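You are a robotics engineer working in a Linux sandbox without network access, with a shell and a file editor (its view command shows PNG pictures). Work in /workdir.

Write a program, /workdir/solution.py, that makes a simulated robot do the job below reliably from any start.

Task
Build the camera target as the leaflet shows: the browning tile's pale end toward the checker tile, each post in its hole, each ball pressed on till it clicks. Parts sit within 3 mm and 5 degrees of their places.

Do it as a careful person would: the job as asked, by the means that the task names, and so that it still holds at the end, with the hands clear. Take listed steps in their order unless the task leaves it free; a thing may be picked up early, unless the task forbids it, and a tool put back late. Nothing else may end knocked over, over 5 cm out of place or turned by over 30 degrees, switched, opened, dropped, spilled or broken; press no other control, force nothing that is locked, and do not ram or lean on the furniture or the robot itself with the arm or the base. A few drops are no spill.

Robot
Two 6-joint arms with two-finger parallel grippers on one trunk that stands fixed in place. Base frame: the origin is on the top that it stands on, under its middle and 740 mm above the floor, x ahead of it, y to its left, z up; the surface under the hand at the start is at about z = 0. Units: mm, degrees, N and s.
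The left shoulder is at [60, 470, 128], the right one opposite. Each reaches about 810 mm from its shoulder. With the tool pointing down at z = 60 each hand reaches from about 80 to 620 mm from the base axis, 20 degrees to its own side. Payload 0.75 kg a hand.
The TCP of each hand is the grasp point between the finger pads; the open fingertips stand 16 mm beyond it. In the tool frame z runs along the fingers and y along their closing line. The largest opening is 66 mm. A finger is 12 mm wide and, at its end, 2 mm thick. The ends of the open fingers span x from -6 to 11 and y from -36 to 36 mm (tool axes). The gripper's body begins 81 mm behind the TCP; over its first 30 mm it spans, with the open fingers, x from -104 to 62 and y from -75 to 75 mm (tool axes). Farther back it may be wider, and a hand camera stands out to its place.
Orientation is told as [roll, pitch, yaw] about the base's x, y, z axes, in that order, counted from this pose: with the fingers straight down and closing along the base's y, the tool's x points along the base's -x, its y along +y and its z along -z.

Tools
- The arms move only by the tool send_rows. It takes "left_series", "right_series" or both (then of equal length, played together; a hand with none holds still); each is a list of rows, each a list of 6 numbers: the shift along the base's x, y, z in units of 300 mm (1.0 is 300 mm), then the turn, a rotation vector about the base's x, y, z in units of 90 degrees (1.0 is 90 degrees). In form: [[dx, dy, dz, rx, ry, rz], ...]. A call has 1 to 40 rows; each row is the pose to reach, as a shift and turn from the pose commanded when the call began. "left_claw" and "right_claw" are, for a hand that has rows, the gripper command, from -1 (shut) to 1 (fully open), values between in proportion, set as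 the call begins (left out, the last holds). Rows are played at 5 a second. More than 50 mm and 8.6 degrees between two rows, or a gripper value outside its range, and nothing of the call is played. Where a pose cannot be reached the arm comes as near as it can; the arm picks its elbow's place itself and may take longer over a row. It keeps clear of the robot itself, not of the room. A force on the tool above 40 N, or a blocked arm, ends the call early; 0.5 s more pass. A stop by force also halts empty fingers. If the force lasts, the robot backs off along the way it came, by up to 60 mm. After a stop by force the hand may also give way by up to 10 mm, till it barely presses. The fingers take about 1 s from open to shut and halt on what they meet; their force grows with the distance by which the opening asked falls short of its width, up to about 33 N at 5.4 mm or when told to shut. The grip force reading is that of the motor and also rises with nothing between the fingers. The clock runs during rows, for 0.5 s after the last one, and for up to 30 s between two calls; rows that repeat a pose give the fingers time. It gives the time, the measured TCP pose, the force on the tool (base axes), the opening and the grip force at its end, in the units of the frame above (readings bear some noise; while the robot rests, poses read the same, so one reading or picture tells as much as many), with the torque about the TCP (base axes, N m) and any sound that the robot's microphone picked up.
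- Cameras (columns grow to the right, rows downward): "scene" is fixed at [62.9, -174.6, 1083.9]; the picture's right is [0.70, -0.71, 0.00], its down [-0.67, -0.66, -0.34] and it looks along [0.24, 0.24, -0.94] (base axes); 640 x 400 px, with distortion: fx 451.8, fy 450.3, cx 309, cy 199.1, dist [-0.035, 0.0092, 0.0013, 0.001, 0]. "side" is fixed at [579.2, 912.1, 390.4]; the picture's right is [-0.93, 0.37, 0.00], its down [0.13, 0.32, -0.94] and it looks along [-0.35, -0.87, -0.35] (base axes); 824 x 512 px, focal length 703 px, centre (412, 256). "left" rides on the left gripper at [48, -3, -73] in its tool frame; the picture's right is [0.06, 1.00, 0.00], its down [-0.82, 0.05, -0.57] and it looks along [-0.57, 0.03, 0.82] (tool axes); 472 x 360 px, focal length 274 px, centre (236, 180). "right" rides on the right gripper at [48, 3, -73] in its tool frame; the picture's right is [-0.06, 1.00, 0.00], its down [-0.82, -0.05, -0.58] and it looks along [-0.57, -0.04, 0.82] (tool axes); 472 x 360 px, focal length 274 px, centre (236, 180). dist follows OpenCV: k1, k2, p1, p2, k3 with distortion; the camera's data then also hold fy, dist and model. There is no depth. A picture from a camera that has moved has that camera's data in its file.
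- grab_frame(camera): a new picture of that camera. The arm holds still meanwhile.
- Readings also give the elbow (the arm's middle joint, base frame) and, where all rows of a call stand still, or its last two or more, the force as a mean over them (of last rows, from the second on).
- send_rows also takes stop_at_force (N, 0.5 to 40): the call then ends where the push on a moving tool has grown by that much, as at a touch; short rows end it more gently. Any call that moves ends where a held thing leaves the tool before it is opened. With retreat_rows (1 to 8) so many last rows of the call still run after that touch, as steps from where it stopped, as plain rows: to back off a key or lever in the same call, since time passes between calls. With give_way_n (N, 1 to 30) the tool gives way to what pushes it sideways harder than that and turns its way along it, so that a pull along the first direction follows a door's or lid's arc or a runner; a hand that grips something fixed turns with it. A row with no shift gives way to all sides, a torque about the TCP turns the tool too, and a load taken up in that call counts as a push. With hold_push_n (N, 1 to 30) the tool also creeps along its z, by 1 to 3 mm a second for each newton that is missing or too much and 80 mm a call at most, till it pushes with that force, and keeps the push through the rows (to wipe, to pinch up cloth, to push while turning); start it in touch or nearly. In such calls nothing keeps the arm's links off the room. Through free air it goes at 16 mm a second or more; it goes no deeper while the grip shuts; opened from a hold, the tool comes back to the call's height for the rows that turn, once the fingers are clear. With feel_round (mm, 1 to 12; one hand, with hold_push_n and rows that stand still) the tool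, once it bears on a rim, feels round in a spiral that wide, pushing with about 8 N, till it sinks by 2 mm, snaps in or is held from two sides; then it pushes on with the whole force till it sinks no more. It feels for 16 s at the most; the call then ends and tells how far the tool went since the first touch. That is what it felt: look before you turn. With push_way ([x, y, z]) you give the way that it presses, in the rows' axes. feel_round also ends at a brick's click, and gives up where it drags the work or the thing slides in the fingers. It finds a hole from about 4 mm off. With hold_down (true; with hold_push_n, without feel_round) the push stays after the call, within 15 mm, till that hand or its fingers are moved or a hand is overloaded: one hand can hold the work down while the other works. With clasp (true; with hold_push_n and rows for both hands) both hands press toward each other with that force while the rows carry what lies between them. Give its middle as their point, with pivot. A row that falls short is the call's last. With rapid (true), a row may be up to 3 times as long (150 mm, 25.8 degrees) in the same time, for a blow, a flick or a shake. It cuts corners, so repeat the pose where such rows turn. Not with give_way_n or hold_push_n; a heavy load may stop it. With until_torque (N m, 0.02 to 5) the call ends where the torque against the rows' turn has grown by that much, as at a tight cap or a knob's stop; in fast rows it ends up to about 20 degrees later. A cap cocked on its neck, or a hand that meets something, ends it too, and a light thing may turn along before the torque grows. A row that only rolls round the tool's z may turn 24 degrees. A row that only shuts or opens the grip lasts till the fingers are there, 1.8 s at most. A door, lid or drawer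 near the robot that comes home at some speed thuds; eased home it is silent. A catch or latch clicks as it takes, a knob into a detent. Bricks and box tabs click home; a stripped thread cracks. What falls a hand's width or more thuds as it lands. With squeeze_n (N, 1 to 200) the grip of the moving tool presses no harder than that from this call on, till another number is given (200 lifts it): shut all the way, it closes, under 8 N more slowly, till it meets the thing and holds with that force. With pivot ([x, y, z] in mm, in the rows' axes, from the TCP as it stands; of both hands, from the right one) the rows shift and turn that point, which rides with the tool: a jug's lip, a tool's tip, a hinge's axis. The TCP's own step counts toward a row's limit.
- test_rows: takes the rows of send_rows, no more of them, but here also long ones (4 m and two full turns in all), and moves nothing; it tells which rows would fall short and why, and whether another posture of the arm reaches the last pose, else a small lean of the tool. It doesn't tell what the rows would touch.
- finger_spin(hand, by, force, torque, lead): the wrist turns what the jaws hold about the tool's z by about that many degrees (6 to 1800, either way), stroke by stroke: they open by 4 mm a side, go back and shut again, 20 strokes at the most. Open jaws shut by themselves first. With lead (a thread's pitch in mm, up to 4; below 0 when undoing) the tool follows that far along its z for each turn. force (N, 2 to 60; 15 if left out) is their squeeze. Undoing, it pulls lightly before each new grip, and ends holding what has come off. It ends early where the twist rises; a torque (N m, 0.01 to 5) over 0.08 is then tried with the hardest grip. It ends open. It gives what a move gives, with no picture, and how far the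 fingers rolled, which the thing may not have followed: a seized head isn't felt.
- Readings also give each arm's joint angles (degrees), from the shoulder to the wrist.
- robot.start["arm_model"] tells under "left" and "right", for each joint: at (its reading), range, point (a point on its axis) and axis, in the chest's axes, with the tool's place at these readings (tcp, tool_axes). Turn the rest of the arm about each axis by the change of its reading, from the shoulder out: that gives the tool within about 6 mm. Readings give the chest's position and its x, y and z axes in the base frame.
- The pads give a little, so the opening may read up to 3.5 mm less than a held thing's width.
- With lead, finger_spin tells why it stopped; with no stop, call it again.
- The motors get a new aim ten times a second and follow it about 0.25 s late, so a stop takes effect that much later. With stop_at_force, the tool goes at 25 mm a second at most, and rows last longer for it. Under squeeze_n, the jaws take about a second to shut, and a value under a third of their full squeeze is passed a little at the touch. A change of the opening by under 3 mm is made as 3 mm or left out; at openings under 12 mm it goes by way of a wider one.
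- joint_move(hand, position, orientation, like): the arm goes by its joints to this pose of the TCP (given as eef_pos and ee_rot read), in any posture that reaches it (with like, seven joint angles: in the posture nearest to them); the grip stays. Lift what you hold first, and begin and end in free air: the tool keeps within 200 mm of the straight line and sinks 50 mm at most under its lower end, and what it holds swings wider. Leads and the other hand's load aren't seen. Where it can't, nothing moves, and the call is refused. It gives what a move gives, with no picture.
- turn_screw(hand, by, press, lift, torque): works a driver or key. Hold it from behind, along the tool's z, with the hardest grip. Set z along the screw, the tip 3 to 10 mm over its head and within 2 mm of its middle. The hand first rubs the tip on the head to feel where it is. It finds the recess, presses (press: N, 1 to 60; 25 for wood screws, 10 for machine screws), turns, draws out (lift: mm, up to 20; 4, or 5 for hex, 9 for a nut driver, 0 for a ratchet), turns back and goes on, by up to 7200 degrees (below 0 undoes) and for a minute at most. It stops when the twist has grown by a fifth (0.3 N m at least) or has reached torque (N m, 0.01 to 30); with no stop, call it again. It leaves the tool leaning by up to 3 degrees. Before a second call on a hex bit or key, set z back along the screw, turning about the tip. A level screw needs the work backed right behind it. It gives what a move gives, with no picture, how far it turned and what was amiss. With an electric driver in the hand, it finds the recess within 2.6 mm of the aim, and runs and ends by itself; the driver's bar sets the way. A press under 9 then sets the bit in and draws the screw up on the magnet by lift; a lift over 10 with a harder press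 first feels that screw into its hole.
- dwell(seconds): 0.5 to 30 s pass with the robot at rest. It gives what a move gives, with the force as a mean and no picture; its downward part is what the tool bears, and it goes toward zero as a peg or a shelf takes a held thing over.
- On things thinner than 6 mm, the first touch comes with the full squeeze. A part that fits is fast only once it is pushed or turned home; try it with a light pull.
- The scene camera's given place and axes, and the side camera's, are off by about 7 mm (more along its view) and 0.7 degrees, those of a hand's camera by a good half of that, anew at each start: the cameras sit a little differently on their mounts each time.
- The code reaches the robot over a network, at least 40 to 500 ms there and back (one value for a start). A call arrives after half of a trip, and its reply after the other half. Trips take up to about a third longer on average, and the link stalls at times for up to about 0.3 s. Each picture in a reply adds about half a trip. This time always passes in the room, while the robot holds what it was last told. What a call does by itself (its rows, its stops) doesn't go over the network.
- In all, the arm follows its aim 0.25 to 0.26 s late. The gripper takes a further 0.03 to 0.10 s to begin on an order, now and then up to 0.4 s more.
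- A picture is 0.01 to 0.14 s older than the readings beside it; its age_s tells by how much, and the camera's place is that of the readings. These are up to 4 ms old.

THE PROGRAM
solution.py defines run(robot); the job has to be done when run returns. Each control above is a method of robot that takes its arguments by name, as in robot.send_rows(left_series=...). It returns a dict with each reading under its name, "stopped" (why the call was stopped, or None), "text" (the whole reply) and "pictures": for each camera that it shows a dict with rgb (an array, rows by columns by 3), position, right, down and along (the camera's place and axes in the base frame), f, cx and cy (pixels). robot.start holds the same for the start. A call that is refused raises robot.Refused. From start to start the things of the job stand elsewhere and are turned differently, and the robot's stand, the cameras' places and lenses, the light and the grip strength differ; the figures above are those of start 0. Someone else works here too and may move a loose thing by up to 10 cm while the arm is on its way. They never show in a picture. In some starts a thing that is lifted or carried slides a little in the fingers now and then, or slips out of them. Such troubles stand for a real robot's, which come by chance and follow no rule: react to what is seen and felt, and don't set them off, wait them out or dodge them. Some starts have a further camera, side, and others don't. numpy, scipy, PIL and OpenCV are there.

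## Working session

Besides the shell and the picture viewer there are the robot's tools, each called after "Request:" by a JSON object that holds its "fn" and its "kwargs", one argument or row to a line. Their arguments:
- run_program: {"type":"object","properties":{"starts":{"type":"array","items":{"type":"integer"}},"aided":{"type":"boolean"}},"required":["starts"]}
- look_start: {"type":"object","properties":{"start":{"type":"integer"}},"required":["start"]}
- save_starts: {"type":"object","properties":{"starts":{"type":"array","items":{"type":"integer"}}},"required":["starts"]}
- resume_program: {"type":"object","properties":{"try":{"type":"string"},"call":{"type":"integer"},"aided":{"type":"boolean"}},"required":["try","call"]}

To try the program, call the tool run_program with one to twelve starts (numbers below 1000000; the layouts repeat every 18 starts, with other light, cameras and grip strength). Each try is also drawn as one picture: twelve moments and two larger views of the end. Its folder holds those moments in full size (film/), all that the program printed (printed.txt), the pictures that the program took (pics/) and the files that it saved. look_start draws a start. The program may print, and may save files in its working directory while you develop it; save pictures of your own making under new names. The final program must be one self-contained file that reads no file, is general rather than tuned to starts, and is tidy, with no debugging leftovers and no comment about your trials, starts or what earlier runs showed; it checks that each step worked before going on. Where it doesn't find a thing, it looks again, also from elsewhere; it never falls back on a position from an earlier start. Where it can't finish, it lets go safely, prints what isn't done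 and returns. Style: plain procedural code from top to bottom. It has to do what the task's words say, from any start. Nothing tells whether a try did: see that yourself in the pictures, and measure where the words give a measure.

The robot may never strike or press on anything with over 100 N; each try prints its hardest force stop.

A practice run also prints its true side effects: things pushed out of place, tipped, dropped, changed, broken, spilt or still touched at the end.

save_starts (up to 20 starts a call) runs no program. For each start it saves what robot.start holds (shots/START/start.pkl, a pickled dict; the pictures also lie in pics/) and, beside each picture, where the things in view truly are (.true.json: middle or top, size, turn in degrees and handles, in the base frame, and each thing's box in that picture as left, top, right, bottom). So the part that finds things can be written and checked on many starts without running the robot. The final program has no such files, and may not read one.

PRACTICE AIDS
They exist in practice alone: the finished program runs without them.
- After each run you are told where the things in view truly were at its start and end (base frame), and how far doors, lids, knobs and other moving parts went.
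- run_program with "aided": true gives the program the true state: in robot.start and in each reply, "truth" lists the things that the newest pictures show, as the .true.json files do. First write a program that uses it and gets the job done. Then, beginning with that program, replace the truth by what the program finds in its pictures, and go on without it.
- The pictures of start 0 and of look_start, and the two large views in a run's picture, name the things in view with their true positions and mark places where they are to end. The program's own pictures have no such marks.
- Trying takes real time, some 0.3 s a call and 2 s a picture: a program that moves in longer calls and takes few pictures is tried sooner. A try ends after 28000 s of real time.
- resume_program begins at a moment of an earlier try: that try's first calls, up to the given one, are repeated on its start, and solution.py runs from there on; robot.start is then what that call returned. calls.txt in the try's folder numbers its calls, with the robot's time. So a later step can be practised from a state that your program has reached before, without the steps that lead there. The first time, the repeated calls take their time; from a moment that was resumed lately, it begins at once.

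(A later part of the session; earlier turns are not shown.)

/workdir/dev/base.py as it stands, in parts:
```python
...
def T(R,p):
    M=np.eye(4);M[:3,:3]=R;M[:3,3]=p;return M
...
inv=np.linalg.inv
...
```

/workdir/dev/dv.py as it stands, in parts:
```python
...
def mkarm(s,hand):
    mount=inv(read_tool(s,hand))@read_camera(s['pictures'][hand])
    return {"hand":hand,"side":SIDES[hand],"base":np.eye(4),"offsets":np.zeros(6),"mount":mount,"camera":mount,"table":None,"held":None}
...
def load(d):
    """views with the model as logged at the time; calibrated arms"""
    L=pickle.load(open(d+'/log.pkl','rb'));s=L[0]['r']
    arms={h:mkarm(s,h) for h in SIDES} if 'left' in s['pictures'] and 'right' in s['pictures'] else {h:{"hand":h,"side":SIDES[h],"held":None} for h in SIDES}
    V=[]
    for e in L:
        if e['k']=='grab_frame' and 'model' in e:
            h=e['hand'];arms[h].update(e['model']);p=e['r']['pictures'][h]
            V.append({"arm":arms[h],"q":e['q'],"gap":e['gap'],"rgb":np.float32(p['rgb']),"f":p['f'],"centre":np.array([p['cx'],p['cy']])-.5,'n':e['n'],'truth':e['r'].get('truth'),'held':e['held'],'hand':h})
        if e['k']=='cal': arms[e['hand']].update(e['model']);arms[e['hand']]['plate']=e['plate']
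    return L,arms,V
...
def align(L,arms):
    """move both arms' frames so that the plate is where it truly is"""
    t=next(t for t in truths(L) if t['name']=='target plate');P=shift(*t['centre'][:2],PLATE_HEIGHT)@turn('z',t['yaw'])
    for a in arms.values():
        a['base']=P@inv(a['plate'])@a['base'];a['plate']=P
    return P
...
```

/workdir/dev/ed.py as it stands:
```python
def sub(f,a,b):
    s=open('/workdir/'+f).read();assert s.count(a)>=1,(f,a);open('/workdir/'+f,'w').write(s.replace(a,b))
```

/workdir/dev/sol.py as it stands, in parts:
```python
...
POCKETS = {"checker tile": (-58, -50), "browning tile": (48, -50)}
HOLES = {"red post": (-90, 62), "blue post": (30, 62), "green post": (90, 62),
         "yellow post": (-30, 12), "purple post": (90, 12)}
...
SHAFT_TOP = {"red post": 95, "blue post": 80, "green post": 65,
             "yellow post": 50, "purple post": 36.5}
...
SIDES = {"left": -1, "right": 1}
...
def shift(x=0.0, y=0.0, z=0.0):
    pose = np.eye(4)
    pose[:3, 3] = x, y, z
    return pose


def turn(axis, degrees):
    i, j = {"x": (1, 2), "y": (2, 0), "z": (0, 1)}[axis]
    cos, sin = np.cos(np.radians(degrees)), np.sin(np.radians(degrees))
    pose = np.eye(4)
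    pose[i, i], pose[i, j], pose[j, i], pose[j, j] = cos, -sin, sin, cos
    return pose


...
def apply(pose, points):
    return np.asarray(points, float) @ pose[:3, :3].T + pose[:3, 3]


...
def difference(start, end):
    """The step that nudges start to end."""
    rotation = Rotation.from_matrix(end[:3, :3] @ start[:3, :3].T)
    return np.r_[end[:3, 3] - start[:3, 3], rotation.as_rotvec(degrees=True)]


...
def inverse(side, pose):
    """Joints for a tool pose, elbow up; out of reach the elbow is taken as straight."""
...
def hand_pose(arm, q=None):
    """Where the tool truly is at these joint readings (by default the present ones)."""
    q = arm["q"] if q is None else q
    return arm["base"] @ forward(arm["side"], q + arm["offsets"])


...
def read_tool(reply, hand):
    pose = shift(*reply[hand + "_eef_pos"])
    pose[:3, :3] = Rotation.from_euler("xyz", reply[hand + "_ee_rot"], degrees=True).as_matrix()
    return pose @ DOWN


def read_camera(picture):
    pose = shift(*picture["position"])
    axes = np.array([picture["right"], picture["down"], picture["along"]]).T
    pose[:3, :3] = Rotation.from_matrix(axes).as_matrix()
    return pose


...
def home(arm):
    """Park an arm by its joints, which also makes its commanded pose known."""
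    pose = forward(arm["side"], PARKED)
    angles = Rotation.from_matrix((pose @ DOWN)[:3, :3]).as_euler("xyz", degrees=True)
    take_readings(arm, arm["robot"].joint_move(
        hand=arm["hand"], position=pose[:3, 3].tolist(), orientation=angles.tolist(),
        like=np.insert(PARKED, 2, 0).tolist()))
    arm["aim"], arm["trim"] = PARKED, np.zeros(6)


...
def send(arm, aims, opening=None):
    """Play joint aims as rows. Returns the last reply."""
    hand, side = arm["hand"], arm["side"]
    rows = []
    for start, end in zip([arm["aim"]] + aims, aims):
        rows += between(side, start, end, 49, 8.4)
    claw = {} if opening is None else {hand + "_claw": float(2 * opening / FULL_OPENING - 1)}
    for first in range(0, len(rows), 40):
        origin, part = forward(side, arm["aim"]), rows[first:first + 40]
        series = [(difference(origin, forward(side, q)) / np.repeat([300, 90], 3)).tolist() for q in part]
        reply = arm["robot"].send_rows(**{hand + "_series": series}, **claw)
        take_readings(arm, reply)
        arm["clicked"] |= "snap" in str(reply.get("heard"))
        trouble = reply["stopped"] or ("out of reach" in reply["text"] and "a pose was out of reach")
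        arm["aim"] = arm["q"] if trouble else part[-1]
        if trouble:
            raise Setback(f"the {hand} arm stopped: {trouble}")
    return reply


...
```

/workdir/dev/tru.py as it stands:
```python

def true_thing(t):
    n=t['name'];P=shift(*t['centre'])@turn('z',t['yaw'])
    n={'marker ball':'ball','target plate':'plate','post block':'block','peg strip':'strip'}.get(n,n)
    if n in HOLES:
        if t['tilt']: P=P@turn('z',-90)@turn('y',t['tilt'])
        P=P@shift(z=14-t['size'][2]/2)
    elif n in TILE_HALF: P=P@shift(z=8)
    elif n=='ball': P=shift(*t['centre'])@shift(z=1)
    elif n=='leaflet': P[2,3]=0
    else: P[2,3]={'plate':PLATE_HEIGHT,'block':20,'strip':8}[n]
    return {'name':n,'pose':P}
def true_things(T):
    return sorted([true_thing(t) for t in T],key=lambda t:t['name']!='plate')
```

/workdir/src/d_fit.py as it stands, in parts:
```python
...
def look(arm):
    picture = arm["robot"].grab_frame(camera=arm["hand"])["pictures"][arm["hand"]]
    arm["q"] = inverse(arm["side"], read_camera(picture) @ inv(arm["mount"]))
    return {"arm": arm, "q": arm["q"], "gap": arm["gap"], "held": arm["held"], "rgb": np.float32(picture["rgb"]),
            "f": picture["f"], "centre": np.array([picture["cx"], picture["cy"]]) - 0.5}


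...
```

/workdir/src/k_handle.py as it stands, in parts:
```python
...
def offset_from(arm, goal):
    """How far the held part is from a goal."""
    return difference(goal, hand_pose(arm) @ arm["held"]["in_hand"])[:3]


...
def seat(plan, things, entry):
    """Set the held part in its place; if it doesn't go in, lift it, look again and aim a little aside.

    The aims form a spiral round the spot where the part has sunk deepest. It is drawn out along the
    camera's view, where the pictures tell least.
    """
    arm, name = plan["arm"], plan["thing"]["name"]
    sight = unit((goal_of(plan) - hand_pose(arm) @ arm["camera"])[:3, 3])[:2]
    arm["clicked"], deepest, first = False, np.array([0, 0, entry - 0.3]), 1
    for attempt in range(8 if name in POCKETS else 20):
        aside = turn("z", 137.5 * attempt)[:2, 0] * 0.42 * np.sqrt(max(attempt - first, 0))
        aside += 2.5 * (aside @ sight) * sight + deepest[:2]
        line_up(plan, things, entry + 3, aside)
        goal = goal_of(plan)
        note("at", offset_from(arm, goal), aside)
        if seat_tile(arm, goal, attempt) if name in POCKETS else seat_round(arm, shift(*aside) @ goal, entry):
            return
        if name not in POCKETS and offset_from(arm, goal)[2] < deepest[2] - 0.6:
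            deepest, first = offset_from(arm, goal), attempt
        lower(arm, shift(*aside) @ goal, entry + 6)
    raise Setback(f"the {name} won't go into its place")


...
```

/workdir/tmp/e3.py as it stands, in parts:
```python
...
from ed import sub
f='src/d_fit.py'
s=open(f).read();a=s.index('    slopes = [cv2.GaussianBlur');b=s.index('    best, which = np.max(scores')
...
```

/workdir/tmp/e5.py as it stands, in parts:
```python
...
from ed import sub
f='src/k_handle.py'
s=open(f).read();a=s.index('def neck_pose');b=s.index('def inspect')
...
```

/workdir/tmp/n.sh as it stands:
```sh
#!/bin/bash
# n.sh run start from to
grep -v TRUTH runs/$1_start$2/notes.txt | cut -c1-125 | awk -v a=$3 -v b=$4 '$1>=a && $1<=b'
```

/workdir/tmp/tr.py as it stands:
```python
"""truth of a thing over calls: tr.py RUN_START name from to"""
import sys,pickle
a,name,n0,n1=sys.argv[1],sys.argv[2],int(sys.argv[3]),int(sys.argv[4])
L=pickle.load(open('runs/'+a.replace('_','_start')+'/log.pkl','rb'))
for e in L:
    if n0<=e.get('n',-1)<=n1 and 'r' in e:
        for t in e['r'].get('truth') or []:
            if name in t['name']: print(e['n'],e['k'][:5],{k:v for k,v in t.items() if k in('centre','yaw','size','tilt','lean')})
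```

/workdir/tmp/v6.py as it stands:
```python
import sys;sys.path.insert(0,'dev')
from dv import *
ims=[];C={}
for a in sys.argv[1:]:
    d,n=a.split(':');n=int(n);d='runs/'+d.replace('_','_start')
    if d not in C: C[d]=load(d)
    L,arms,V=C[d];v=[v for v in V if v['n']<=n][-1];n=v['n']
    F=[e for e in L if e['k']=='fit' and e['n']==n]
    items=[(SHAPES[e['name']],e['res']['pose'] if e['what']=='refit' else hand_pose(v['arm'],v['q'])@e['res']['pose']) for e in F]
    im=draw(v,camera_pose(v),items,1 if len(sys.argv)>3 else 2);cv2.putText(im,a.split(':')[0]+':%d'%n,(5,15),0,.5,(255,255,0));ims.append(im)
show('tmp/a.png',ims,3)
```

```bash
cd /workdir; tmp/n.sh 020 104 300 540 | grep -v cand | grep -E "PLAN|at |lower|SETB|press|STOCK" | cut -c1-110 | head -100
```

```text
313    at [-0.9 -0.5 16.9] [0. 0.]
314    lower [-1.3 -0.5  9.4]
315    lower [-1.2 -0.2  5.9]
316    lower [-1.3 -0.5 -0.1]
317    press 4 [-1.3 -0.5 -0.1]
321 PLAN red post [440.2 313.7  15.4] -> plate left 60.0 cost 8.7 538.6
343    at [-0.1  0.8 16.4] [0. 0.]
344    lower [-0.3 -0.3 13.8]
345    lower [ 0.8 -0.9 20.7]
347    at [-0.6 -0.1 16.4] [0. 0.]
348    lower [-0.5 -2.4 14. ]
349    lower [-0.2 -1.  19.8]
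352    at [-1.1 -1.5 17.9] [-0.3 -1.1]
353    lower [-0.2 -1.7 13.7]
354    lower [-1.4 -0.5 20. ]
356    at [ 0.6  1.7 17.6] [0.8 1.6]
357    lower [-0.3 -0.3 13.5]
358    lower [-0.7 -0.2 20.2]
362    at [-0.6  0.1 16.6] [-1.1 -0.9]
363    lower [-0.1 -1.5 13.9]
364    lower [-0.8 -1.2 20.7]
367    at [ 1.3 -1.1 18.2] [ 0.6 -0.7]
368    lower [ 1.  -1.6 13.8]
369    lower [ 1.5 -0.4 20.9]
371    at [ 0.7  2.3 15.7] [0.4 2.3]
372    lower [-1.  -1.3 13.7]
373    lower [-0.4 -1.1 21.5]
375    at [-1.3 -2.5 16.3] [-1.3 -2.9]
376    lower [ 0.3 -1.3 13.9]
377    lower [ 1.1 -0.4 21.9]
379    at [ 0.8  1.9 17.6] [1.7 1.8]
380    lower [-0.8 -1.1 13.5]
381    lower [-0.1 -1.4 20.6]
383    at [-0.3 -0.  16.5] [-1.1  0.4]
384    lower [ 0.9 -2.4 14.2]
385    lower [ 0.5 -1.7 21.1]
387    at [-0.1 -2.5 16.6] [-0.2 -2.7]
388    lower [ 1.  -1.4 13.9]
389    lower [-0.4 -0.4 22. ]
393    at [ 0.7  3.7 17.1] [1.5 3.8]
394    lower [-0.9 -1.5 13.6]
395    lower [-0.8 -1.4 20.5]
398    at [-1.4 -2.9 17.1] [-2.1 -2.8]
399    lower [ 0.9 -1.9 14. ]
400    lower [ 0.1 -1.5 21. ]
404    at [ 2.   0.2 17.7] [1.7 0.2]
405    lower [ 0.1 -2.  14. ]
406    lower [ 0.4 -0.6 19.7]
408    at [ 0.4  3.4 15.8] [-0.2  2.7]
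409    lower [ 0.8 -1.3 13.7]
410    lower [ 0.7 -0.5 20.4]
413    at [-1.5 -4.5 17.1] [-1.5 -4.4]
414    lower [-0.3 -1.  13.9]
415    lower [ 0.7 -0.2 20.9]
418    at [ 1.7  3.4 17.7] [2.5 3.8]
419    lower [-1.  -1.2 13.8]
420    lower [ 0.  -0.4 20.6]
424    at [-1.7 -1.3 17.5] [-2.2 -1.1]
425    lower [-0.4 -2.3 13.9]
426    lower [-0.3 -0.1 19.9]
429    at [ 0.5 -2.7 18.6] [ 0.7 -2.4]
430    lower [-0.2 -1.7 14.2]
431    lower [ 0.4  0.2 20.2]
433    at [ 0.6  4.8 17.2] [1.3 4.8]
434    lower [-1.4 -1.  14. ]
435    lower [-1.7 -0.1 20.7]
435 SETBACK the red post won't go into its place
484 STOCK lacking [] placed 6
484 PLAN red post [439.5 313.   15.8] -> plate left 64.0 cost 4.2 767.9
496    at [ 0.6  0.1 17.9] [0. 0.]
497    lower [ 0.3 -1.3 13.8]
498    lower [ 0.2 -1.1 20.3]
500    at [ 0.3 -0.9 16.3] [0. 0.]
501    lower [-0.6 -1.9 13.6]
502    lower [-0.3 -0.8 21.1]
505    at [-0.5 -0.8 17.8] [-0.3 -1.2]
506    lower [-0.1 -0.6 14. ]
507    lower [-0.4 -1.1 20.8]
512    at [ 0.7  1.8 17.1] [0.9 1.6]
513    lower [ 0.1 -2.1 13.9]
514    lower [ 1.3 -1.4 20.8]
516    at [-0.1 -1.1 16.6] [-1.1 -0.9]
517    lower [ 0.4 -1.8 14. ]
518    lower [ 1.8 -1.5 20.8]
522    at [-0.3 -0.2 16.7] [ 0.6 -0.7]
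523    lower [-0.6 -1.  14.1]
524    lower [ 2.4 -2.  21.5]
526    at [ 0.9  3.2 16.3] [0.4 2.4]
527    lower [ 1.3 -1.4 13.9]
528    lower [ 1.7 -1.4 20.7]
532    at [-0.8 -3.2 17.6] [-1.4 -3. ]
533    lower [ 0.  -2.5 13.8]
534    lower [ 1.  -0.3 20.3]
537    at [ 1.1  1.4 17.5] [1.7 1.9]
538    lower [-0.4 -2.1 14. ]
539    lower [ 0.8 -1.5 21. ]
```

```bash
cd /workdir; tmp/n.sh 020 104 321 346 | grep -v cand | cut -c1-110;  python tmp/tr.py 020_104 red 336 380 | grep -v grab | cut -c1-120 | head -40; tmp/n.sh 020 104 540 590 | grep -E "at |lower|press|miss" | head -30; python tmp/tr.py 020_104 red 540 575 | grep -v grab | cut -c1-120 | tail -14
```

```text
321    refit blue  m0.88 s1.00 [ 0.7 -1.3  0.5 -1.  -0.4  0. ]
321    miss [ 0.7 -1.3  0.5 -1.  -0.4  0. ]
321 PLAN red post [440.2 313.7  15.4] -> plate left 60.0 cost 8.7 538.6
323    refit red p m0.92 s1.00 [-0.8 -0.8 -5.2 -0.4 -0.1  0.2]
325    refit red p m0.94 s1.00 [ 0.2  0.1  5.6  0.2  0.  -0.2]
328    refit red p m0.93 s1.00 [-0.1  0.   0.  -0.  -0.  -0. ]
331    gap 14.8
333    held red p m0.99 s0.81 [-1.1 -0.8 -1.1  0.   0.2 -0.1]
336    refit plate m1.00 s0.19 [-0.4 -0.1  0.2  0.  -0.   0. ]
338    held red p m0.95 s0.81 [ 0.  -0.1 -0.2  0.1 -0.  -0.1]
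338    refit plate m0.93 s0.09 [ 0.3 -0.4  0.2 -0.   0.  -0.1]
341    held red p m0.98 s0.81 [ 0.1 -0.  -0.3 -0.   0.1  0. ]
341    refit plate m0.86 s0.14 [ 0.4  0.2  0.2 -0.  -0.  -0.1]
343    at [-0.1  0.8 16.4] [0. 0.]
344    lower [-0.3 -0.3 13.8]
345    lower [ 0.8 -0.9 20.7]
346    held red p m0.94 s0.82 [-0.  -0.   0.   0.1  0.4 -0.1]
346    refit plate m0.89 s0.15 [-0.1  0.1 -0.1 -0.   0.  -0. ]
337 send_ {'centre': [103.0, 67.0, 107.0], 'size': [33.0, 33.0, 117.0], 'yaw': -26.0, 'tilt': 0}
339 send_ {'centre': [103.0, 67.0, 88.0], 'size': [33.0, 33.0, 117.0], 'yaw': -26.0, 'tilt': 1}
340 send_ {'centre': [104.0, 66.0, 90.0], 'size': [33.0, 33.0, 117.0], 'yaw': -26.0, 'tilt': 0}
342 send_ {'centre': [104.0, 67.0, 81.0], 'size': [33.0, 33.0, 117.0], 'yaw': -26.0, 'tilt': 0}
343 send_ {'centre': [104.0, 67.0, 83.0], 'size': [33.0, 33.0, 117.0], 'yaw': -26.0, 'tilt': 0}
344 send_ {'centre': [105.0, 66.0, 81.0], 'size': [33.0, 33.0, 117.0], 'yaw': -26.0, 'tilt': 1}
345 send_ {'centre': [105.0, 66.0, 87.0], 'size': [33.0, 33.0, 117.0], 'yaw': -26.0, 'tilt': 0}
347 send_ {'centre': [104.0, 67.0, 83.0], 'size': [33.0, 33.0, 117.0], 'yaw': -26.0, 'tilt': 1}
348 send_ {'centre': [104.0, 65.0, 81.0], 'size': [33.0, 33.0, 117.0], 'yaw': -26.0, 'tilt': 1}
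349 send_ {'centre': [104.0, 65.0, 87.0], 'size': [33.0, 33.0, 117.0], 'yaw': -27.0, 'tilt': 0}
351 send_ {'centre': [105.0, 65.0, 83.0], 'size': [33.0, 33.0, 117.0], 'yaw': -26.0, 'tilt': 0}
352 send_ {'centre': [104.0, 65.0, 85.0], 'size': [33.0, 33.0, 117.0], 'yaw': -27.0, 'tilt': 1}
353 send_ {'centre': [104.0, 64.0, 81.0], 'size': [33.0, 33.0, 117.0], 'yaw': -26.0, 'tilt': 1}
354 send_ {'centre': [103.0, 65.0, 87.0], 'size': [33.0, 33.0, 117.0], 'yaw': -27.0, 'tilt': 1}
356 send_ {'centre': [105.0, 69.0, 85.0], 'size': [33.0, 33.0, 117.0], 'yaw': -27.0, 'tilt': 1}
357 send_ {'centre': [105.0, 67.0, 80.0], 'size': [33.0, 33.0, 117.0], 'yaw': -27.0, 'tilt': 0}
358 send_ {'centre': [105.0, 68.0, 87.0], 'size': [33.0, 33.0, 117.0], 'yaw': -27.0, 'tilt': 0}
360 send_ {'centre': [106.0, 66.0, 83.0], 'size': [33.0, 33.0, 117.0], 'yaw': -26.0, 'tilt': 0}
361 send_ {'centre': [105.0, 66.0, 84.0], 'size': [33.0, 33.0, 117.0], 'yaw': -27.0, 'tilt': 0}
362 send_ {'centre': [104.0, 66.0, 83.0], 'size': [33.0, 33.0, 117.0], 'yaw': -27.0, 'tilt': 0}
363 send_ {'centre': [104.0, 65.0, 80.0], 'size': [33.0, 33.0, 117.0], 'yaw': -27.0, 'tilt': 1}
364 send_ {'centre': [102.0, 64.0, 88.0], 'size': [33.0, 33.0, 117.0], 'yaw': -27.0, 'tilt': 1}
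366 send_ {'centre': [103.0, 66.0, 83.0], 'size': [33.0, 33.0, 117.0], 'yaw': -27.0, 'tilt': 0}
367 send_ {'centre': [106.0, 66.0, 85.0], 'size': [33.0, 33.0, 117.0], 'yaw': -27.0, 'tilt': 1}
368 send_ {'centre': [106.0, 65.0, 81.0], 'size': [33.0, 33.0, 117.0], 'yaw': -26.0, 'tilt': 1}
369 send_ {'centre': [106.0, 66.0, 88.0], 'size': [33.0, 33.0, 117.0], 'yaw': -27.0, 'tilt': 0}
371 send_ {'centre': [105.0, 69.0, 83.0], 'size': [33.0, 33.0, 117.0], 'yaw': -27.0, 'tilt': 0}
372 send_ {'centre': [104.0, 68.0, 81.0], 'size': [33.0, 33.0, 117.0], 'yaw': -27.0, 'tilt': 1}
373 send_ {'centre': [105.0, 68.0, 88.0], 'size': [33.0, 33.0, 117.0], 'yaw': -27.0, 'tilt': 1}
375 send_ {'centre': [103.0, 64.0, 83.0], 'size': [33.0, 33.0, 117.0], 'yaw': -27.0, 'tilt': 0}
376 send_ {'centre': [104.0, 63.0, 80.0], 'size': [33.0, 33.0, 117.0], 'yaw': -26.0, 'tilt': 1}
377 send_ {'centre': [104.0, 64.0, 89.0], 'size': [33.0, 33.0, 117.0], 'yaw': -26.0, 'tilt': 0}
379 send_ {'centre': [105.0, 68.0, 84.0], 'size': [33.0, 33.0, 117.0], 'yaw': -27.0, 'tilt': 0}
380 send_ {'centre': [105.0, 68.0, 81.0], 'size': [33.0, 33.0, 117.0], 'yaw': -27.0, 'tilt': 1}
541    at [-0.6  0.4 16.2] [-1.1  0.4]
542    lower [-0.9  0.6  9.8]
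543    lower [-0.8  0.6  5.2]
544    lower [-1.   0.4  0.1]
545    press 4 [-0.9  0.6  0.1]
549    miss [ 0.3  0.7 -0.1  0.3 -0.3 -0. ]
570    at [-0.2  0.2 11.3] [0. 0.]
571    lower [ 0.1 -0.1  3.7]
572    lower [-0.6 -0.7  0.8]
573    lower [-0.6 -0.5  0.7]
574    press 8 [-0.6 -0.4  0.7]
575    press 12 [-0.6 -0.3  0.6]
576    press 16 [-0.3 -0.7 -0.2]
580    miss [-0.6  0.1 -0.4 -0.  -0.  -0. ]
558 send_ {'centre': [102.0, 68.0, 67.0], 'size': [33.0, 33.0, 117.0], 'yaw': -27.0, 'tilt': 0}
559 send_ {'centre': [102.0, 68.0, 67.0], 'size': [33.0, 33.0, 117.0], 'yaw': -27.0, 'tilt': 0}
560 send_ {'centre': [102.0, 68.0, 67.0], 'size': [33.0, 33.0, 117.0], 'yaw': -27.0, 'tilt': 0}
562 send_ {'centre': [102.0, 68.0, 67.0], 'size': [33.0, 33.0, 117.0], 'yaw': -27.0, 'tilt': 0}
564 send_ {'centre': [102.0, 68.0, 67.0], 'size': [33.0, 33.0, 117.0], 'yaw': -27.0, 'tilt': 0}
566 send_ {'centre': [102.0, 68.0, 67.0], 'size': [33.0, 33.0, 117.0], 'yaw': -27.0, 'tilt': 0}
568 send_ {'centre': [102.0, 68.0, 67.0], 'size': [33.0, 33.0, 117.0], 'yaw': -27.0, 'tilt': 0}
569 send_ {'centre': [102.0, 68.0, 67.0], 'size': [33.0, 33.0, 117.0], 'yaw': -27.0, 'tilt': 0}
570 send_ {'centre': [102.0, 68.0, 67.0], 'size': [33.0, 33.0, 117.0], 'yaw': -27.0, 'tilt': 0}
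571 send_ {'centre': [102.0, 68.0, 67.0], 'size': [33.0, 33.0, 117.0], 'yaw': -27.0, 'tilt': 0}
572 send_ {'centre': [102.0, 68.0, 67.0], 'size': [33.0, 33.0, 117.0], 'yaw': -27.0, 'tilt': 0}
573 send_ {'centre': [102.0, 68.0, 67.0], 'size': [33.0, 33.0, 117.0], 'yaw': -27.0, 'tilt': 0}
574 send_ {'centre': [102.0, 68.0, 67.0], 'size': [33.0, 33.0, 117.0], 'yaw': -27.0, 'tilt': 0}
575 send_ {'centre': [102.0, 68.0, 67.0], 'size': [33.0, 33.0, 117.0], 'yaw': -27.0, 'tilt': 0}
```

```bash
cd /workdir; python tmp/v6.py 020_104:342 020_104:355 020_98:167
```

```text
(no output)
```

View /workdir/tmp/a.png

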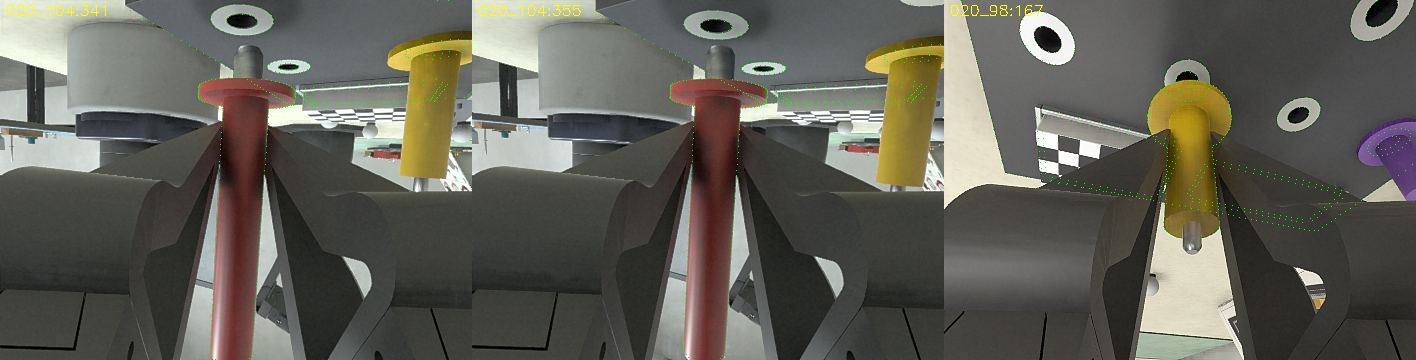

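```bash
cd /workdir; cat > tmp/o1.py <<'EOF'
"""estimated vs true offset of held post from its hole at each picture and move"""
import sys;sys.path.insert(0,'dev')
from dv import *
a,name,n0,n1=sys.argv[1],sys.argv[2]+' post',int(sys.argv[3]),int(sys.argv[4])
L,arms,V=load('runs/'+a.replace('_','_start'))
end=[t for e in L for t in (e.get('r') or {}).get('truth') or [] if t['name']==name][-1];print(end)
pl=[t for e in L for t in (e.get('r') or {}).get('truth') or [] if t['name']=='target plate'][-1];print(pl)
hole=apply(shift(*pl['centre'][:2],22)@turn('z',pl['yaw']),(*HOLES[name],0));print('hole',hole)
mid=(SHAFT_TOP[name]+8-14)/2;D=[]
held=plate=None
for e in L:
    if not n0<=e.get('n',-1)<=n1: continue
    if e['k']=='fit' and e['what']=='held': held=e['res']['pose']
    if e['k']=='fit' and e['name']=='plate': plate=e['res']['pose']
    if e['k']=='grab_frame': hand=e['hand'];q=e['q'];tr=[t for t in e['r'].get('truth') or [] if t['name']==name]
    if e['k']=='send_rows' and held is not None and plate is not None:
        q=inverse(SIDES[hand],read_tool(e['r'],hand));tr=[t for t in e['r'].get('truth') or [] if t['name']==name]
    if (e['k']=='send_rows' or (e['k']=='fit' and e['name']=='plate')) and held is not None and plate is not None and tr:
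        P=hand_pose(arms[hand],q)@held;H=apply(plate,(*HOLES[name],0))
        m=apply(P,(0,0,mid))-H;tip=apply(P,(0,0,-14))-H;t=np.array(tr[0]['centre'])-hole
        D.append((e['k']=='fit',*(t-m)))
        if len(D)<int(sys.argv[5]): print(e['n'],e['k'][:4],'mid',m.round(1),'tip',tip.round(1),'true',t.round(1),tr[0].get('tilt'),'err',(t-m).round(1))
D=np.array(D)
for k in (1,0): print('pic' if k else 'move',D[D[:,0]==k,1:].mean(0),D[D[:,0]==k,1:].std(0))
EOF
python tmp/o1.py 020_104 red 338 435 30; python tmp/o1.py 020_98 yellow 164 274 12
```

```text
{'name': 'red post', 'centre': [102.0, 68.0, 67.0], 'size': [33.0, 33.0, 117.0], 'yaw': -28.0, 'tilt': 0, 'foot_top_z': [8.0, 125.0]}
{'name': 'target plate', 'centre': [196.0, 12.0, 13.0], 'size': [240.0, 170.0, 26.0], 'yaw': 4.0, 'tilt': 0, 'foot_top_z': [0.0, 26.0]}
hole [101.89  67.57  22.  ]
338 fit mid [ 0.9 -0.7 84.7] tip [ 1.1 -0.2 26.2] true [ 1.1 -0.6 85. ] 0 err [0.2 0.2 0.3]
339 send mid [-0.7  0.5 65.8] tip [-0.3  1.1  7.3] true [ 1.1 -0.6 66. ] 1 err [ 1.9 -1.1  0.2]
340 send mid [ 0.5  0.5 67.3] tip [0.8 0.5 8.8] true [ 2.1 -1.6 68. ] 0 err [ 1.6 -2.1  0.7]
341 fit mid [ 2.1 -1.5 67.1] tip [ 2.5 -1.7  8.6] true [ 2.1 -1.6 68. ] 0 err [ 0.  -0.   0.9]
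342 send mid [-0.4  0.7 59.3] tip [-0.4  1.2  0.8] true [ 2.1 -0.6 59. ] 0 err [ 2.5 -1.3 -0.3]
343 send mid [-0.2  0.6 60.9] tip [-0.1  0.8  2.4] true [ 2.1 -0.6 61. ] 0 err [ 2.3 -1.2  0.1]
344 send mid [-0.  -0.  58.3] tip [-0.5 -0.4 -0.2] true [ 3.1 -1.6 59. ] 1 err [ 3.1 -1.6  0.7]
345 send mid [ 0.9 -0.7 65.2] tip [ 0.7 -1.   6.7] true [ 3.1 -1.6 65. ] 0 err [ 2.2 -0.9 -0.2]
346 fit mid [ 2.9 -2.6 64.8] tip [ 2.8 -2.6  6.3] true [ 3.1 -1.6 65. ] 0 err [0.2 1.  0.2]
347 send mid [-0.5  0.1 60.9] tip [-0.7 -0.2  2.4] true [ 2.1 -0.6 61. ] 1 err [ 2.6 -0.6  0.1]
348 send mid [-0.1 -1.7 58.5] tip [-0.6 -2.7  0. ] true [ 2.1 -2.6 59. ] 1 err [ 2.2 -0.9  0.5]
349 send mid [-0.2 -0.9 64.3] tip [-0.2 -1.   5.8] true [ 2.1 -2.6 65. ] 0 err [ 2.3 -1.6  0.7]
350 fit mid [ 1.9 -2.5 64. ] tip [ 2.1 -2.3  5.5] true [ 2.1 -2.6 65. ] 0 err [ 0.2 -0.1  1. ]
351 send mid [ 0.6 -2.  60.4] tip [ 0.6 -2.   1.9] true [ 3.1 -2.6 61. ] 0 err [ 2.5 -0.6  0.6]
352 send mid [-0.9 -1.4 62.4] tip [-1.2 -1.5  3.9] true [ 2.1 -2.6 63. ] 1 err [ 3.  -1.2  0.6]
353 send mid [-0.4 -2.3 58.2] tip [-0.6 -3.  -0.3] true [ 2.1 -3.6 59. ] 1 err [ 2.5 -1.3  0.8]
354 send mid [-1.6 -1.2 64.5] tip [-1.8 -1.8  6. ] true [ 1.1 -2.6 65. ] 1 err [ 2.7 -1.3  0.5]
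355 fit mid [ 0.7 -3.  64.3] tip [ 0.6 -3.7  5.8] true [ 1.1 -2.6 65. ] 1 err [0.4 0.5 0.7]
356 send mid [ 0.3  2.  62.1] tip [0.6 1.6 3.6] true [ 3.1  1.4 63. ] 1 err [ 2.8 -0.6  0.9]
357 send mid [ 0.8  1.6 58. ] tip [ 0.5  1.1 -0.5] true [ 3.1 -0.6 58. ] 0 err [ 2.3 -2.1 -0. ]
358 send mid [ 0.5  1.5 64.7] tip [0.1 1.3 6.2] true [ 3.1  0.4 65. ] 0 err [ 2.6 -1.1  0.3]
359 fit mid [ 2.9 -0.2 64.7] tip [2.9 0.2 6.2] true [ 3.1  0.4 65. ] 0 err [0.2 0.6 0.3]
360 send mid [ 1.9 -0.7 60.6] tip [ 2.  -0.6  2.1] true [ 4.1 -1.6 61. ] 0 err [ 2.2 -0.8  0.4]
361 send mid [ 0.4 -0.2 62.1] tip [ 0.3 -0.3  3.6] true [ 3.1 -1.6 62. ] 0 err [ 2.7 -1.4 -0.1]
362 send mid [-0.5  0.  61.1] tip [-0.6  0.2  2.6] true [ 2.1 -1.6 61. ] 0 err [ 2.6 -1.6 -0.1]
363 send mid [-0.8 -2.  58.4] tip [-1.3 -2.5 -0.1] true [ 2.1 -2.6 58. ] 1 err [ 2.9 -0.6 -0.4]
364 send mid [-1.8 -1.7 65.2] tip [-1.8 -2.2  6.7] true [ 0.1 -3.6 66. ] 1 err [ 1.9 -1.8  0.8]
365 fit mid [ 0.2 -3.8 65. ] tip [ 0.2 -4.3  6.5] true [ 0.1 -3.6 66. ] 1 err [-0.1  0.3  1. ]
366 send mid [-1.8 -0.6 60.6] tip [-1.9 -0.6  2.1] true [ 1.1 -1.6 61. ] 0 err [ 2.9 -1.   0.4]
pic [0.37 0.47 0.68] [0.31 0.44 0.33]
move [ 2.52 -1.07  0.28] [0.36 0.43 0.4 ]
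{'name': 'yellow post', 'centre': [302.0, 3.0, 44.0], 'size': [33.0, 33.0, 72.0], 'yaw': 6.0, 'tilt': 0, 'foot_top_z': [8.0, 80.0]}
{'name': 'target plate', 'centre': [333.0, -7.0, 13.0], 'size': [240.0, 170.0, 26.0], 'yaw': 5.0, 'tilt': 0, 'foot_top_z': [0.0, 26.0]}
hole [302.07   2.34  22.  ]
164 fit mid [-0.2  1.  64.9] tip [-0.3  1.2 28.9] true [-0.1  0.7 65. ] 0 err [ 0.2 -0.4  0.1]
165 send mid [ 0.4  1.3 47.5] tip [ 0.5  1.4 11.5] true [-0.1  0.7 48. ] 1 err [-0.5 -0.7  0.5]
166 send mid [ 0.8  0.6 46.6] tip [ 0.9  0.7 10.6] true [ 0.9 -0.3 47. ] 1 err [ 0.1 -1.   0.4]
167 fit mid [ 0.8 -0.7 46.9] tip [ 0.9 -0.6 10.9] true [ 0.9 -0.3 47. ] 1 err [0.1 0.4 0.1]
168 send mid [-0.5 -0.2 39.3] tip [-0.7 -0.2  3.3] true [-1.1 -1.3 40. ] 1 err [-0.5 -1.1  0.7]
169 send mid [-0.1 -1.4 34.8] tip [-0.  -1.6 -1.2] true [-0.1 -2.3 36. ] 1 err [-0.  -1.   1.2]
170 send mid [ 0.9 -3.1 34.8] tip [ 1.  -3.7 -1.2] true [ 0.9 -4.3 36. ] 1 err [ 0.1 -1.2  1.2]
171 send mid [ 0.  -1.4 41.1] tip [-0.1 -1.3  5.1] true [-0.1 -2.3 42. ] 1 err [-0.1 -0.9  0.9]
172 fit mid [ 0.  -2.4 41.9] tip [-0.4 -1.6  5.9] true [-0.1 -2.3 42. ] 1 err [-0.1  0.1  0.1]
173 send mid [ 1.2 -3.1 36.9] tip [ 1.3 -3.   0.9] true [ 0.9 -4.3 38. ] 1 err [-0.3 -1.2  1.1]
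174 send mid [ 0.6 -3.3 38.3] tip [ 0.6 -3.3  2.3] true [-0.1 -4.3 39. ] 1 err [-0.7 -1.1  0.7]
pic [-0.14  0.16  0.3 ] [0.29 0.31 0.26]
move [-0.05 -1.03  0.85] [0.29 0.3  0.29]
```

```bash
cd /workdir; cat > tmp/o2.py <<'EOF'
"""tool pose from the last move's readings vs from the picture's camera data"""
import sys;sys.path.insert(0,'dev')
from dv import *
for a in sys.argv[1:]:
    L,arms,V=load('runs/'+a.replace('_','_start'));last={};D=[]
    for e in L:
        if e['k'] in('send_rows','joint_move'):
            for h in SIDES: last[h]=read_tool(e['r'],h)
        if e['k']=='grab_frame':
            h=e['hand'];T=read_camera(e['r']['pictures'][h])@inv(arms[h]['mount'])
            D.append((e['n'],h=='left',*difference(last[h],T),*(difference(last[h],read_tool(e['r'],h))[:3] if h+'_eef_pos' in e['r'] else (9,9,9))))
    D=np.array(D);m=norm(D[:,2:5],axis=1)
    print(a,'pct',np.percentile(m,[10,50,90,99,100]))
    if len(sys.argv)==2:
        print(D[(D[:,0]>320)&(D[:,0]<360)]);print(D[:12]);print(list(e['r']));p=L[0]['r']['pictures']['left'];print({k:v for k,v in p.items() if k!='rgb'})
EOF
python tmp/o2.py 020_104; python tmp/o2.py 020_98 020_96 020_97 020_99 020_100
```

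```text
020_104 pct [0.4  1.14 2.7  2.94 3.18]
[[321.     1.     1.88  -0.65   0.06  -0.04  -0.09   0.07   9.     9.     9.  ]
 [323.     1.    -0.87  -1.86  -0.31  -0.03   0.04   0.09   9.     9.     9.  ]
 [325.     1.    -0.65  -1.94   0.12  -0.12   0.     0.01   9.     9.     9.  ]
 [328.     1.    -0.77  -1.67  -0.02  -0.02  -0.02   0.07   9.     9.     9.  ]
 [333.     1.    -0.73  -1.85   0.29  -0.06  -0.05   0.02   9.     9.     9.  ]
 [336.     1.    -0.47  -2.26   0.11  -0.12   0.08  -0.01   9.     9.     9.  ]
 [338.     1.     2.2   -1.47  -0.5   -0.07  -0.05   0.1    9.     9.     9.  ]
 [341.     1.     2.03  -1.94  -0.08  -0.1   -0.1    0.15   9.     9.     9.  ]
 [346.     1.     1.95  -1.45  -0.47  -0.16  -0.07   0.16   9.     9.     9.  ]
 [350.     1.     2.32  -1.55  -0.03  -0.11  -0.07   0.11   9.     9.     9.  ]
 [355.     1.     2.32  -1.74  -0.26  -0.12  -0.08   0.1    9.     9.     9.  ]
 [359.     1.     2.42  -1.79  -0.24  -0.12  -0.05   0.13   9.     9.     9.  ]]
[[ 4.    1.   -0.91 -0.36 -0.26 -0.04  0.01  0.02  9.    9.    9.  ]
 [ 6.    1.    0.6  -0.02  0.2  -0.03 -0.03  0.02  9.    9.    9.  ]
 [ 8.    1.    1.59 -0.03 -0.22 -0.01  0.01  0.06  9.    9.    9.  ]
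 [10.    1.    2.07 -0.87 -0.15 -0.09 -0.02  0.01  9.    9.    9.  ]
 [12.    1.    2.17 -0.8   0.06 -0.06 -0.08  0.05  9.    9.    9.  ]
 [14.    1.    1.77 -0.32  0.1   0.01 -0.03  0.03  9.    9.    9.  ]
 [16.    1.    1.33 -0.08 -0.02 -0.04  0.02  0.01  9.    9.    9.  ]
 [18.    1.    0.81  0.16 -0.05 -0.01 -0.03  0.04  9.    9.    9.  ]
 [20.    1.    0.37 -0.21 -0.18 -0.    0.05  0.06  9.    9.    9.  ]
 [22.    1.   -0.15  0.01 -0.32  0.02  0.02  0.04  9.    9.    9.  ]
 [25.    0.    0.29 -0.35 -0.01 -0.03 -0.03 -0.01  9.    9.    9.  ]
 [27.    0.    0.03  0.07 -0.11 -0.01 -0.08 -0.06  9.    9.    9.  ]]
020_98 pct [0.29 0.73 1.53 2.25 2.32]
020_96 pct [0.39 0.72 1.1  1.67 1.83]
020_97 pct [0.28 0.82 2.57 2.88 2.95]
020_99 pct [0.32 0.8  1.75 2.17 2.44]
020_100 pct [0.32 0.82 1.69 2.12 2.22]Traceback (most recent call last):
  File "/workdir/tmp/o2.py", line 15, in <module>
    print(D[(D[:,0]>320)&(D[:,0]<360)]);print(D[:12]);print(list(e['r']));p=L[0]['r']['pictures']['left'];print({k:v for k,v in p.items() if k!='rgb'})
                                                                 ~^^^^^
KeyError: 'r'
```

```bash
cd /workdir; cat > tmp/o3.py <<'EOF'
import sys;sys.path.insert(0,'dev')
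from dv import *
for a in sys.argv[1:]:
    L=pickle.load(open('runs/'+a.replace('_','_start')+'/log.pkl','rb'));last={};P={h:[] for h in SIDES}
    for e in L:
        if e['k'] in('send_rows','joint_move'):
            for h in SIDES: last[h]=read_tool(e['r'],h)
        if e['k']=='grab_frame':
            h=e['hand'];P[h].append((last[h],read_camera(e['r']['pictures'][h]),e['n']))
    for h in SIDES:
        A=np.vstack([np.hstack([T[:3,:3],np.eye(3)]) for T,C,n in P[h]]);b=np.concatenate([C[:3,3]-T[:3,3] for T,C,n in P[h]])
        x=np.linalg.lstsq(A,b,rcond=None)[0];r=(b-A@x).reshape(-1,3)
        x3=np.linalg.lstsq(A[:,:3],b,rcond=None)[0];r3=(b-A[:,:3]@x3).reshape(-1,3)
        s=L[0]['r'];m=inv(read_tool(s,h))@read_camera(s['pictures'][h])
        R=np.array([difference(m,inv(T)@C)[3:] for T,C,n in P[h]])
        print(a,h,'mount',x[:3],'e',x[3:],'res',r.std(0),'max',abs(r).max().round(2),'| no e',r3.std(0),'start',m[:3,3],'rot',R.mean(0),R.std(0))
EOF
python tmp/o3.py 020_104 020_98 020_97 020_96 020_100
```

```text
020_104 left mount [ 47.71  -2.83 -73.13] e [ 0.6  -1.25 -0.28] res [0.17 0.17 0.19] max 0.97 | no e [0.43 0.41 0.39] start [ 47.44  -4.19 -72.92] rot [-0.05 -0.03 -0.02] [0.07 0.06 0.05]
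020_104 right mount [ 47.69   2.86 -73.01] e [-0.56 -0.07 -0.17] res [0.17 0.19 0.17] max 0.55 | no e [0.25 0.27 0.17] start [ 48.29   2.62 -72.8 ] rot [-0.01 -0.04  0.01] [0.05 0.05 0.03]
020_98 left mount [ 47.72  -2.83 -73.06] e [-0.86 -0.72 -0.14] res [0.19 0.2  0.24] max 0.86 | no e [0.49 0.38 0.25] start [ 48.49  -3.56 -72.8 ] rot [-0.01 -0.11  0.  ] [0.05 0.07 0.05]
020_98 right mount [ 47.71   2.88 -73.06] e [-0.16  0.42 -0.2 ] res [0.2  0.19 0.18] max 0.67 | no e [0.25 0.21 0.18] start [ 47.89   3.44 -72.99] rot [-0.08  0.03 -0.01] [0.06 0.05 0.05]
020_97 left mount [ 47.7   -2.84 -73.05] e [-0.96  0.93 -0.21] res [0.17 0.16 0.2 ] max 0.75 | no e [0.42 0.41 0.36] start [ 48.79  -1.97 -72.64] rot [ 0.04 -0.1  -0.03] [0.06 0.06 0.04]
020_97 right mount [ 47.72   2.89 -73.02] e [ 0.48  0.23 -0.21] res [0.17 0.16 0.19] max 0.69 | no e [0.21 0.23 0.2 ] start [ 47.35   3.01 -72.7 ] rot [-0.08 -0.02  0.04] [0.07 0.07 0.05]
020_96 left mount [ 47.76  -2.8  -73.18] e [ 0.44  0.65 -0.22] res [0.19 0.2  0.23] max 0.99 | no e [0.32 0.35 0.24] start [ 47.36  -1.97 -73.12] rot [-0.02 -0.02  0.05] [0.04 0.06 0.03]
020_96 right mount [ 47.69   2.83 -73.19] e [ 0.2  -0.26 -0.25] res [0.14 0.18 0.2 ] max 0.62 | no e [0.18 0.22 0.2 ] start [ 47.23   2.61 -72.57] rot [ 0.01 -0.04 -0.03] [0.04 0.04 0.04]
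020_100 left mount [ 47.73  -2.88 -73.01] e [ 0.52 -1.09 -0.15] res [0.16 0.17 0.15] max 0.52 | no e [0.44 0.39 0.29] start [ 47.29  -3.74 -72.97] rot [-0.02  0.02  0.06] [0.04 0.04 0.04]
020_100 right mount [ 47.73   2.83 -72.89] e [-0.49 -0.03 -0.05] res [0.17 0.16 0.2 ] max 0.54 | no e [0.21 0.26 0.21] start [ 48.12   2.83 -72.79] rot [ 0.07 -0.03  0.05] [0.05 0.04 0.03]
```

```bash
cd /workdir; cp -r src tmp/src_020; python - <<'EOF'
import sys;sys.path.insert(0,'dev')
from ed import sub
sub('src/d_fit.py','''    arm["q"] = inverse(arm["side"], read_camera(picture) @ inv(arm["mount"]))
''','')
sub('src/k_handle.py','''    arm["clicked"], deepest, first = False, np.array([0, 0, entry - 0.3]), 1
''','''    arm["clicked"], centre, rim, first = False, np.zeros(2), None, 1
''')
sub('src/k_handle.py','''        aside += 2.5 * (aside @ sight) * sight + deepest[:2]
''','''        aside += 2 * (aside @ sight) * sight + centre
''')
sub('src/k_handle.py','''        if name not in POCKETS and offset_from(arm, goal)[2] < deepest[2] - 0.6:
            deepest, first = offset_from(arm, goal), attempt
''','''        reached = offset_from(arm, goal)
        rim = rim or reached[2]
        if name not in POCKETS and reached[2] < rim - 0.9:
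            centre, rim, first = reached[:2], reached[2], attempt
''')
EOF
cat tmp/r3.py; python tmp/r3.py runs/020_start* | cut -c1-330
```

```text
import sys,re
for d in sys.argv[1:]:
    out=[];cur=None
    for l in open(d+'/notes.txt'):
        w=l.split()
        if len(w)<2: continue
        if w[1]=='PLAN':
            m=re.search(r'-> (.*) (left|right) (\S+) cost (\S+)',l);cur=[w[2][:3]+('>T' if m[1]=='table' else '')+':'+m[2][0]+m[3][:-2]+'@'+w[0],0];out.append(cur)
        if w[1]=='at': cur[1]+=1
        if w[1]=='SETBACK' and cur: cur[0]+='!'
    print(d[5:],' '.join(f'{a}x{b}' for a,b in out))
020_start100 bro:r15@66x1 che>T:r0@96x0 che:l0@118x1 pur:l15@147x2 yel:l0@181x1 gre:l15@208x1 blu:l15@239x1 red:l60@264x7 bal:r15@329x1 bal:l0@364x1 bal:l30@395x1 bal:l0@428x1 bal:l0@461x1
020_start101 bro:r15@66x1 che>T:r0@90x0 che:l0@113x1 pur:l15@143x1 yel:l0@171x1 gre:l15@197x1 blu:l15@228x1 red:l60@255x2 bal:l15@285x1 bal:l30@314x1 bal:l15@344x1 bal:l15@376x1 bal>T:r15@408x0 bal:l0@431!x0 bal:l0@485x1
020_start102 che:r0@66x1 bro>T:r0@94x0 bro:l0@115x2 pur:l0@154x2 yel:l15@190x1 gre:l15@222x1 blu:l15@249x4 red:l60@293x1 bal:r15@325x1 bal:r0@354x1 bal:r15@381x2 bal:l0@419x1 bal:r0@452x1
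020_start103 che:r0@66x1 bro:r15@94x1 yel:l15@123x1 gre:l30@151x1 blu:l15@180x1 red:l75@210x1 pur>T:l115@238x0 pur>T:l75@259x0 pur>T:l75@283x0 pur>T:l75@306x0 pur:l60@329x1 bal:r0@360x4 bal:r15@429x1 bal:r0@458x1 bal:r0@488x2 bal:r30@527x1
020_start104 che:r0@66x1 bro:r0@94!x0 bro:r0@148x1 pur:l15@178x1 yel:l15@204x5 gre:l15@254x2 blu:l15@292x1 red:l60@321!x20 red:l64@484x10 bal:r0@550x1 bal:r0@580x1 bal:l0@610x2 bal:r15@651x1 bal:r0@724x1
020_start105 che:r15@66x1 bro>T:r0@99!x0 bro>T:r0@153x0 bro:l0@177x1 pur:l15@204x1 yel:l15@232x2 gre:l15@265x1 blu:l15@296x4 red:l60@339x1 bal:l0@371x1 bal:r15@405x1 bal:l30@438x1 bal:r30@472x1 bal:r0@506x1
020_start106 che:r0@66x1 bro:r0@97!x0 bro:r0@151x1 yel:l0@180x4 gre:r15@219x1 blu:l15@248x1 red:l75@277x15 pur>T:l115@383x0 pur:l60@405x1 bal:r0@433x1 bal:r0@465x1 bal:r0@498x1 bal:r0@528x1 bal:r15@558x1
020_start107 che:r0@66x2 bro:r0@101x1 pur:l30@127x1 yel:l30@156x1 gre:r30@185x1 blu:l30@217x1 red:l75@245x1 bal:r0@276x1 bal:r15@309x10 bal:r0@395x1 bal:r15@427x1 bal:l15@457x1
020_start96 che:r0@66x1 bro:r0@98x1 pur:r15@121x1 yel:l15@151x1 gre:l30@180x1 blu:l15@206x1 red:l60@236x1 bal:r0@269x1 bal:r0@304x1 bal:r0@340x1 bal:r0@370x1 bal:r30@400x1
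020_start97 che:r30@66x1 bro:r0@98x1 pur:l15@128x1 yel:l15@157x1 gre:l15@185x1 blu:l15@215x1 red:l75@242x14 bal:r15@360x1 bal:l30@393x1 bal:r30@425x1 bal:r45@456x1 bal>T:r0@490x0 bal:l0@516x1
020_start98 che:r0@66x1 bro:r0@93x1 pur:l15@121x1 yel:l15@150!x20 yel:l18@323x1 gre:l15@338x0 gre:l15@349x1 blu:l15@366x1 red:l60@391x1 bal:r15@423x1 bal:r15@458x1 bal:r30@487x1 bal:r15@523x1 bal:r65@593!x0 bal:r65@663x3
020_start99 che:l0@66x1 bro:r30@96x1 pur:l15@122x1 yel:l0@148x1 gre:l15@173x1 blu:l15@202x2 red:l60@236x1 bal:r30@266x1 bal:l0@301x1 bal:r30@333x1 bal:l30@371x1 bal:l0@402x1
```

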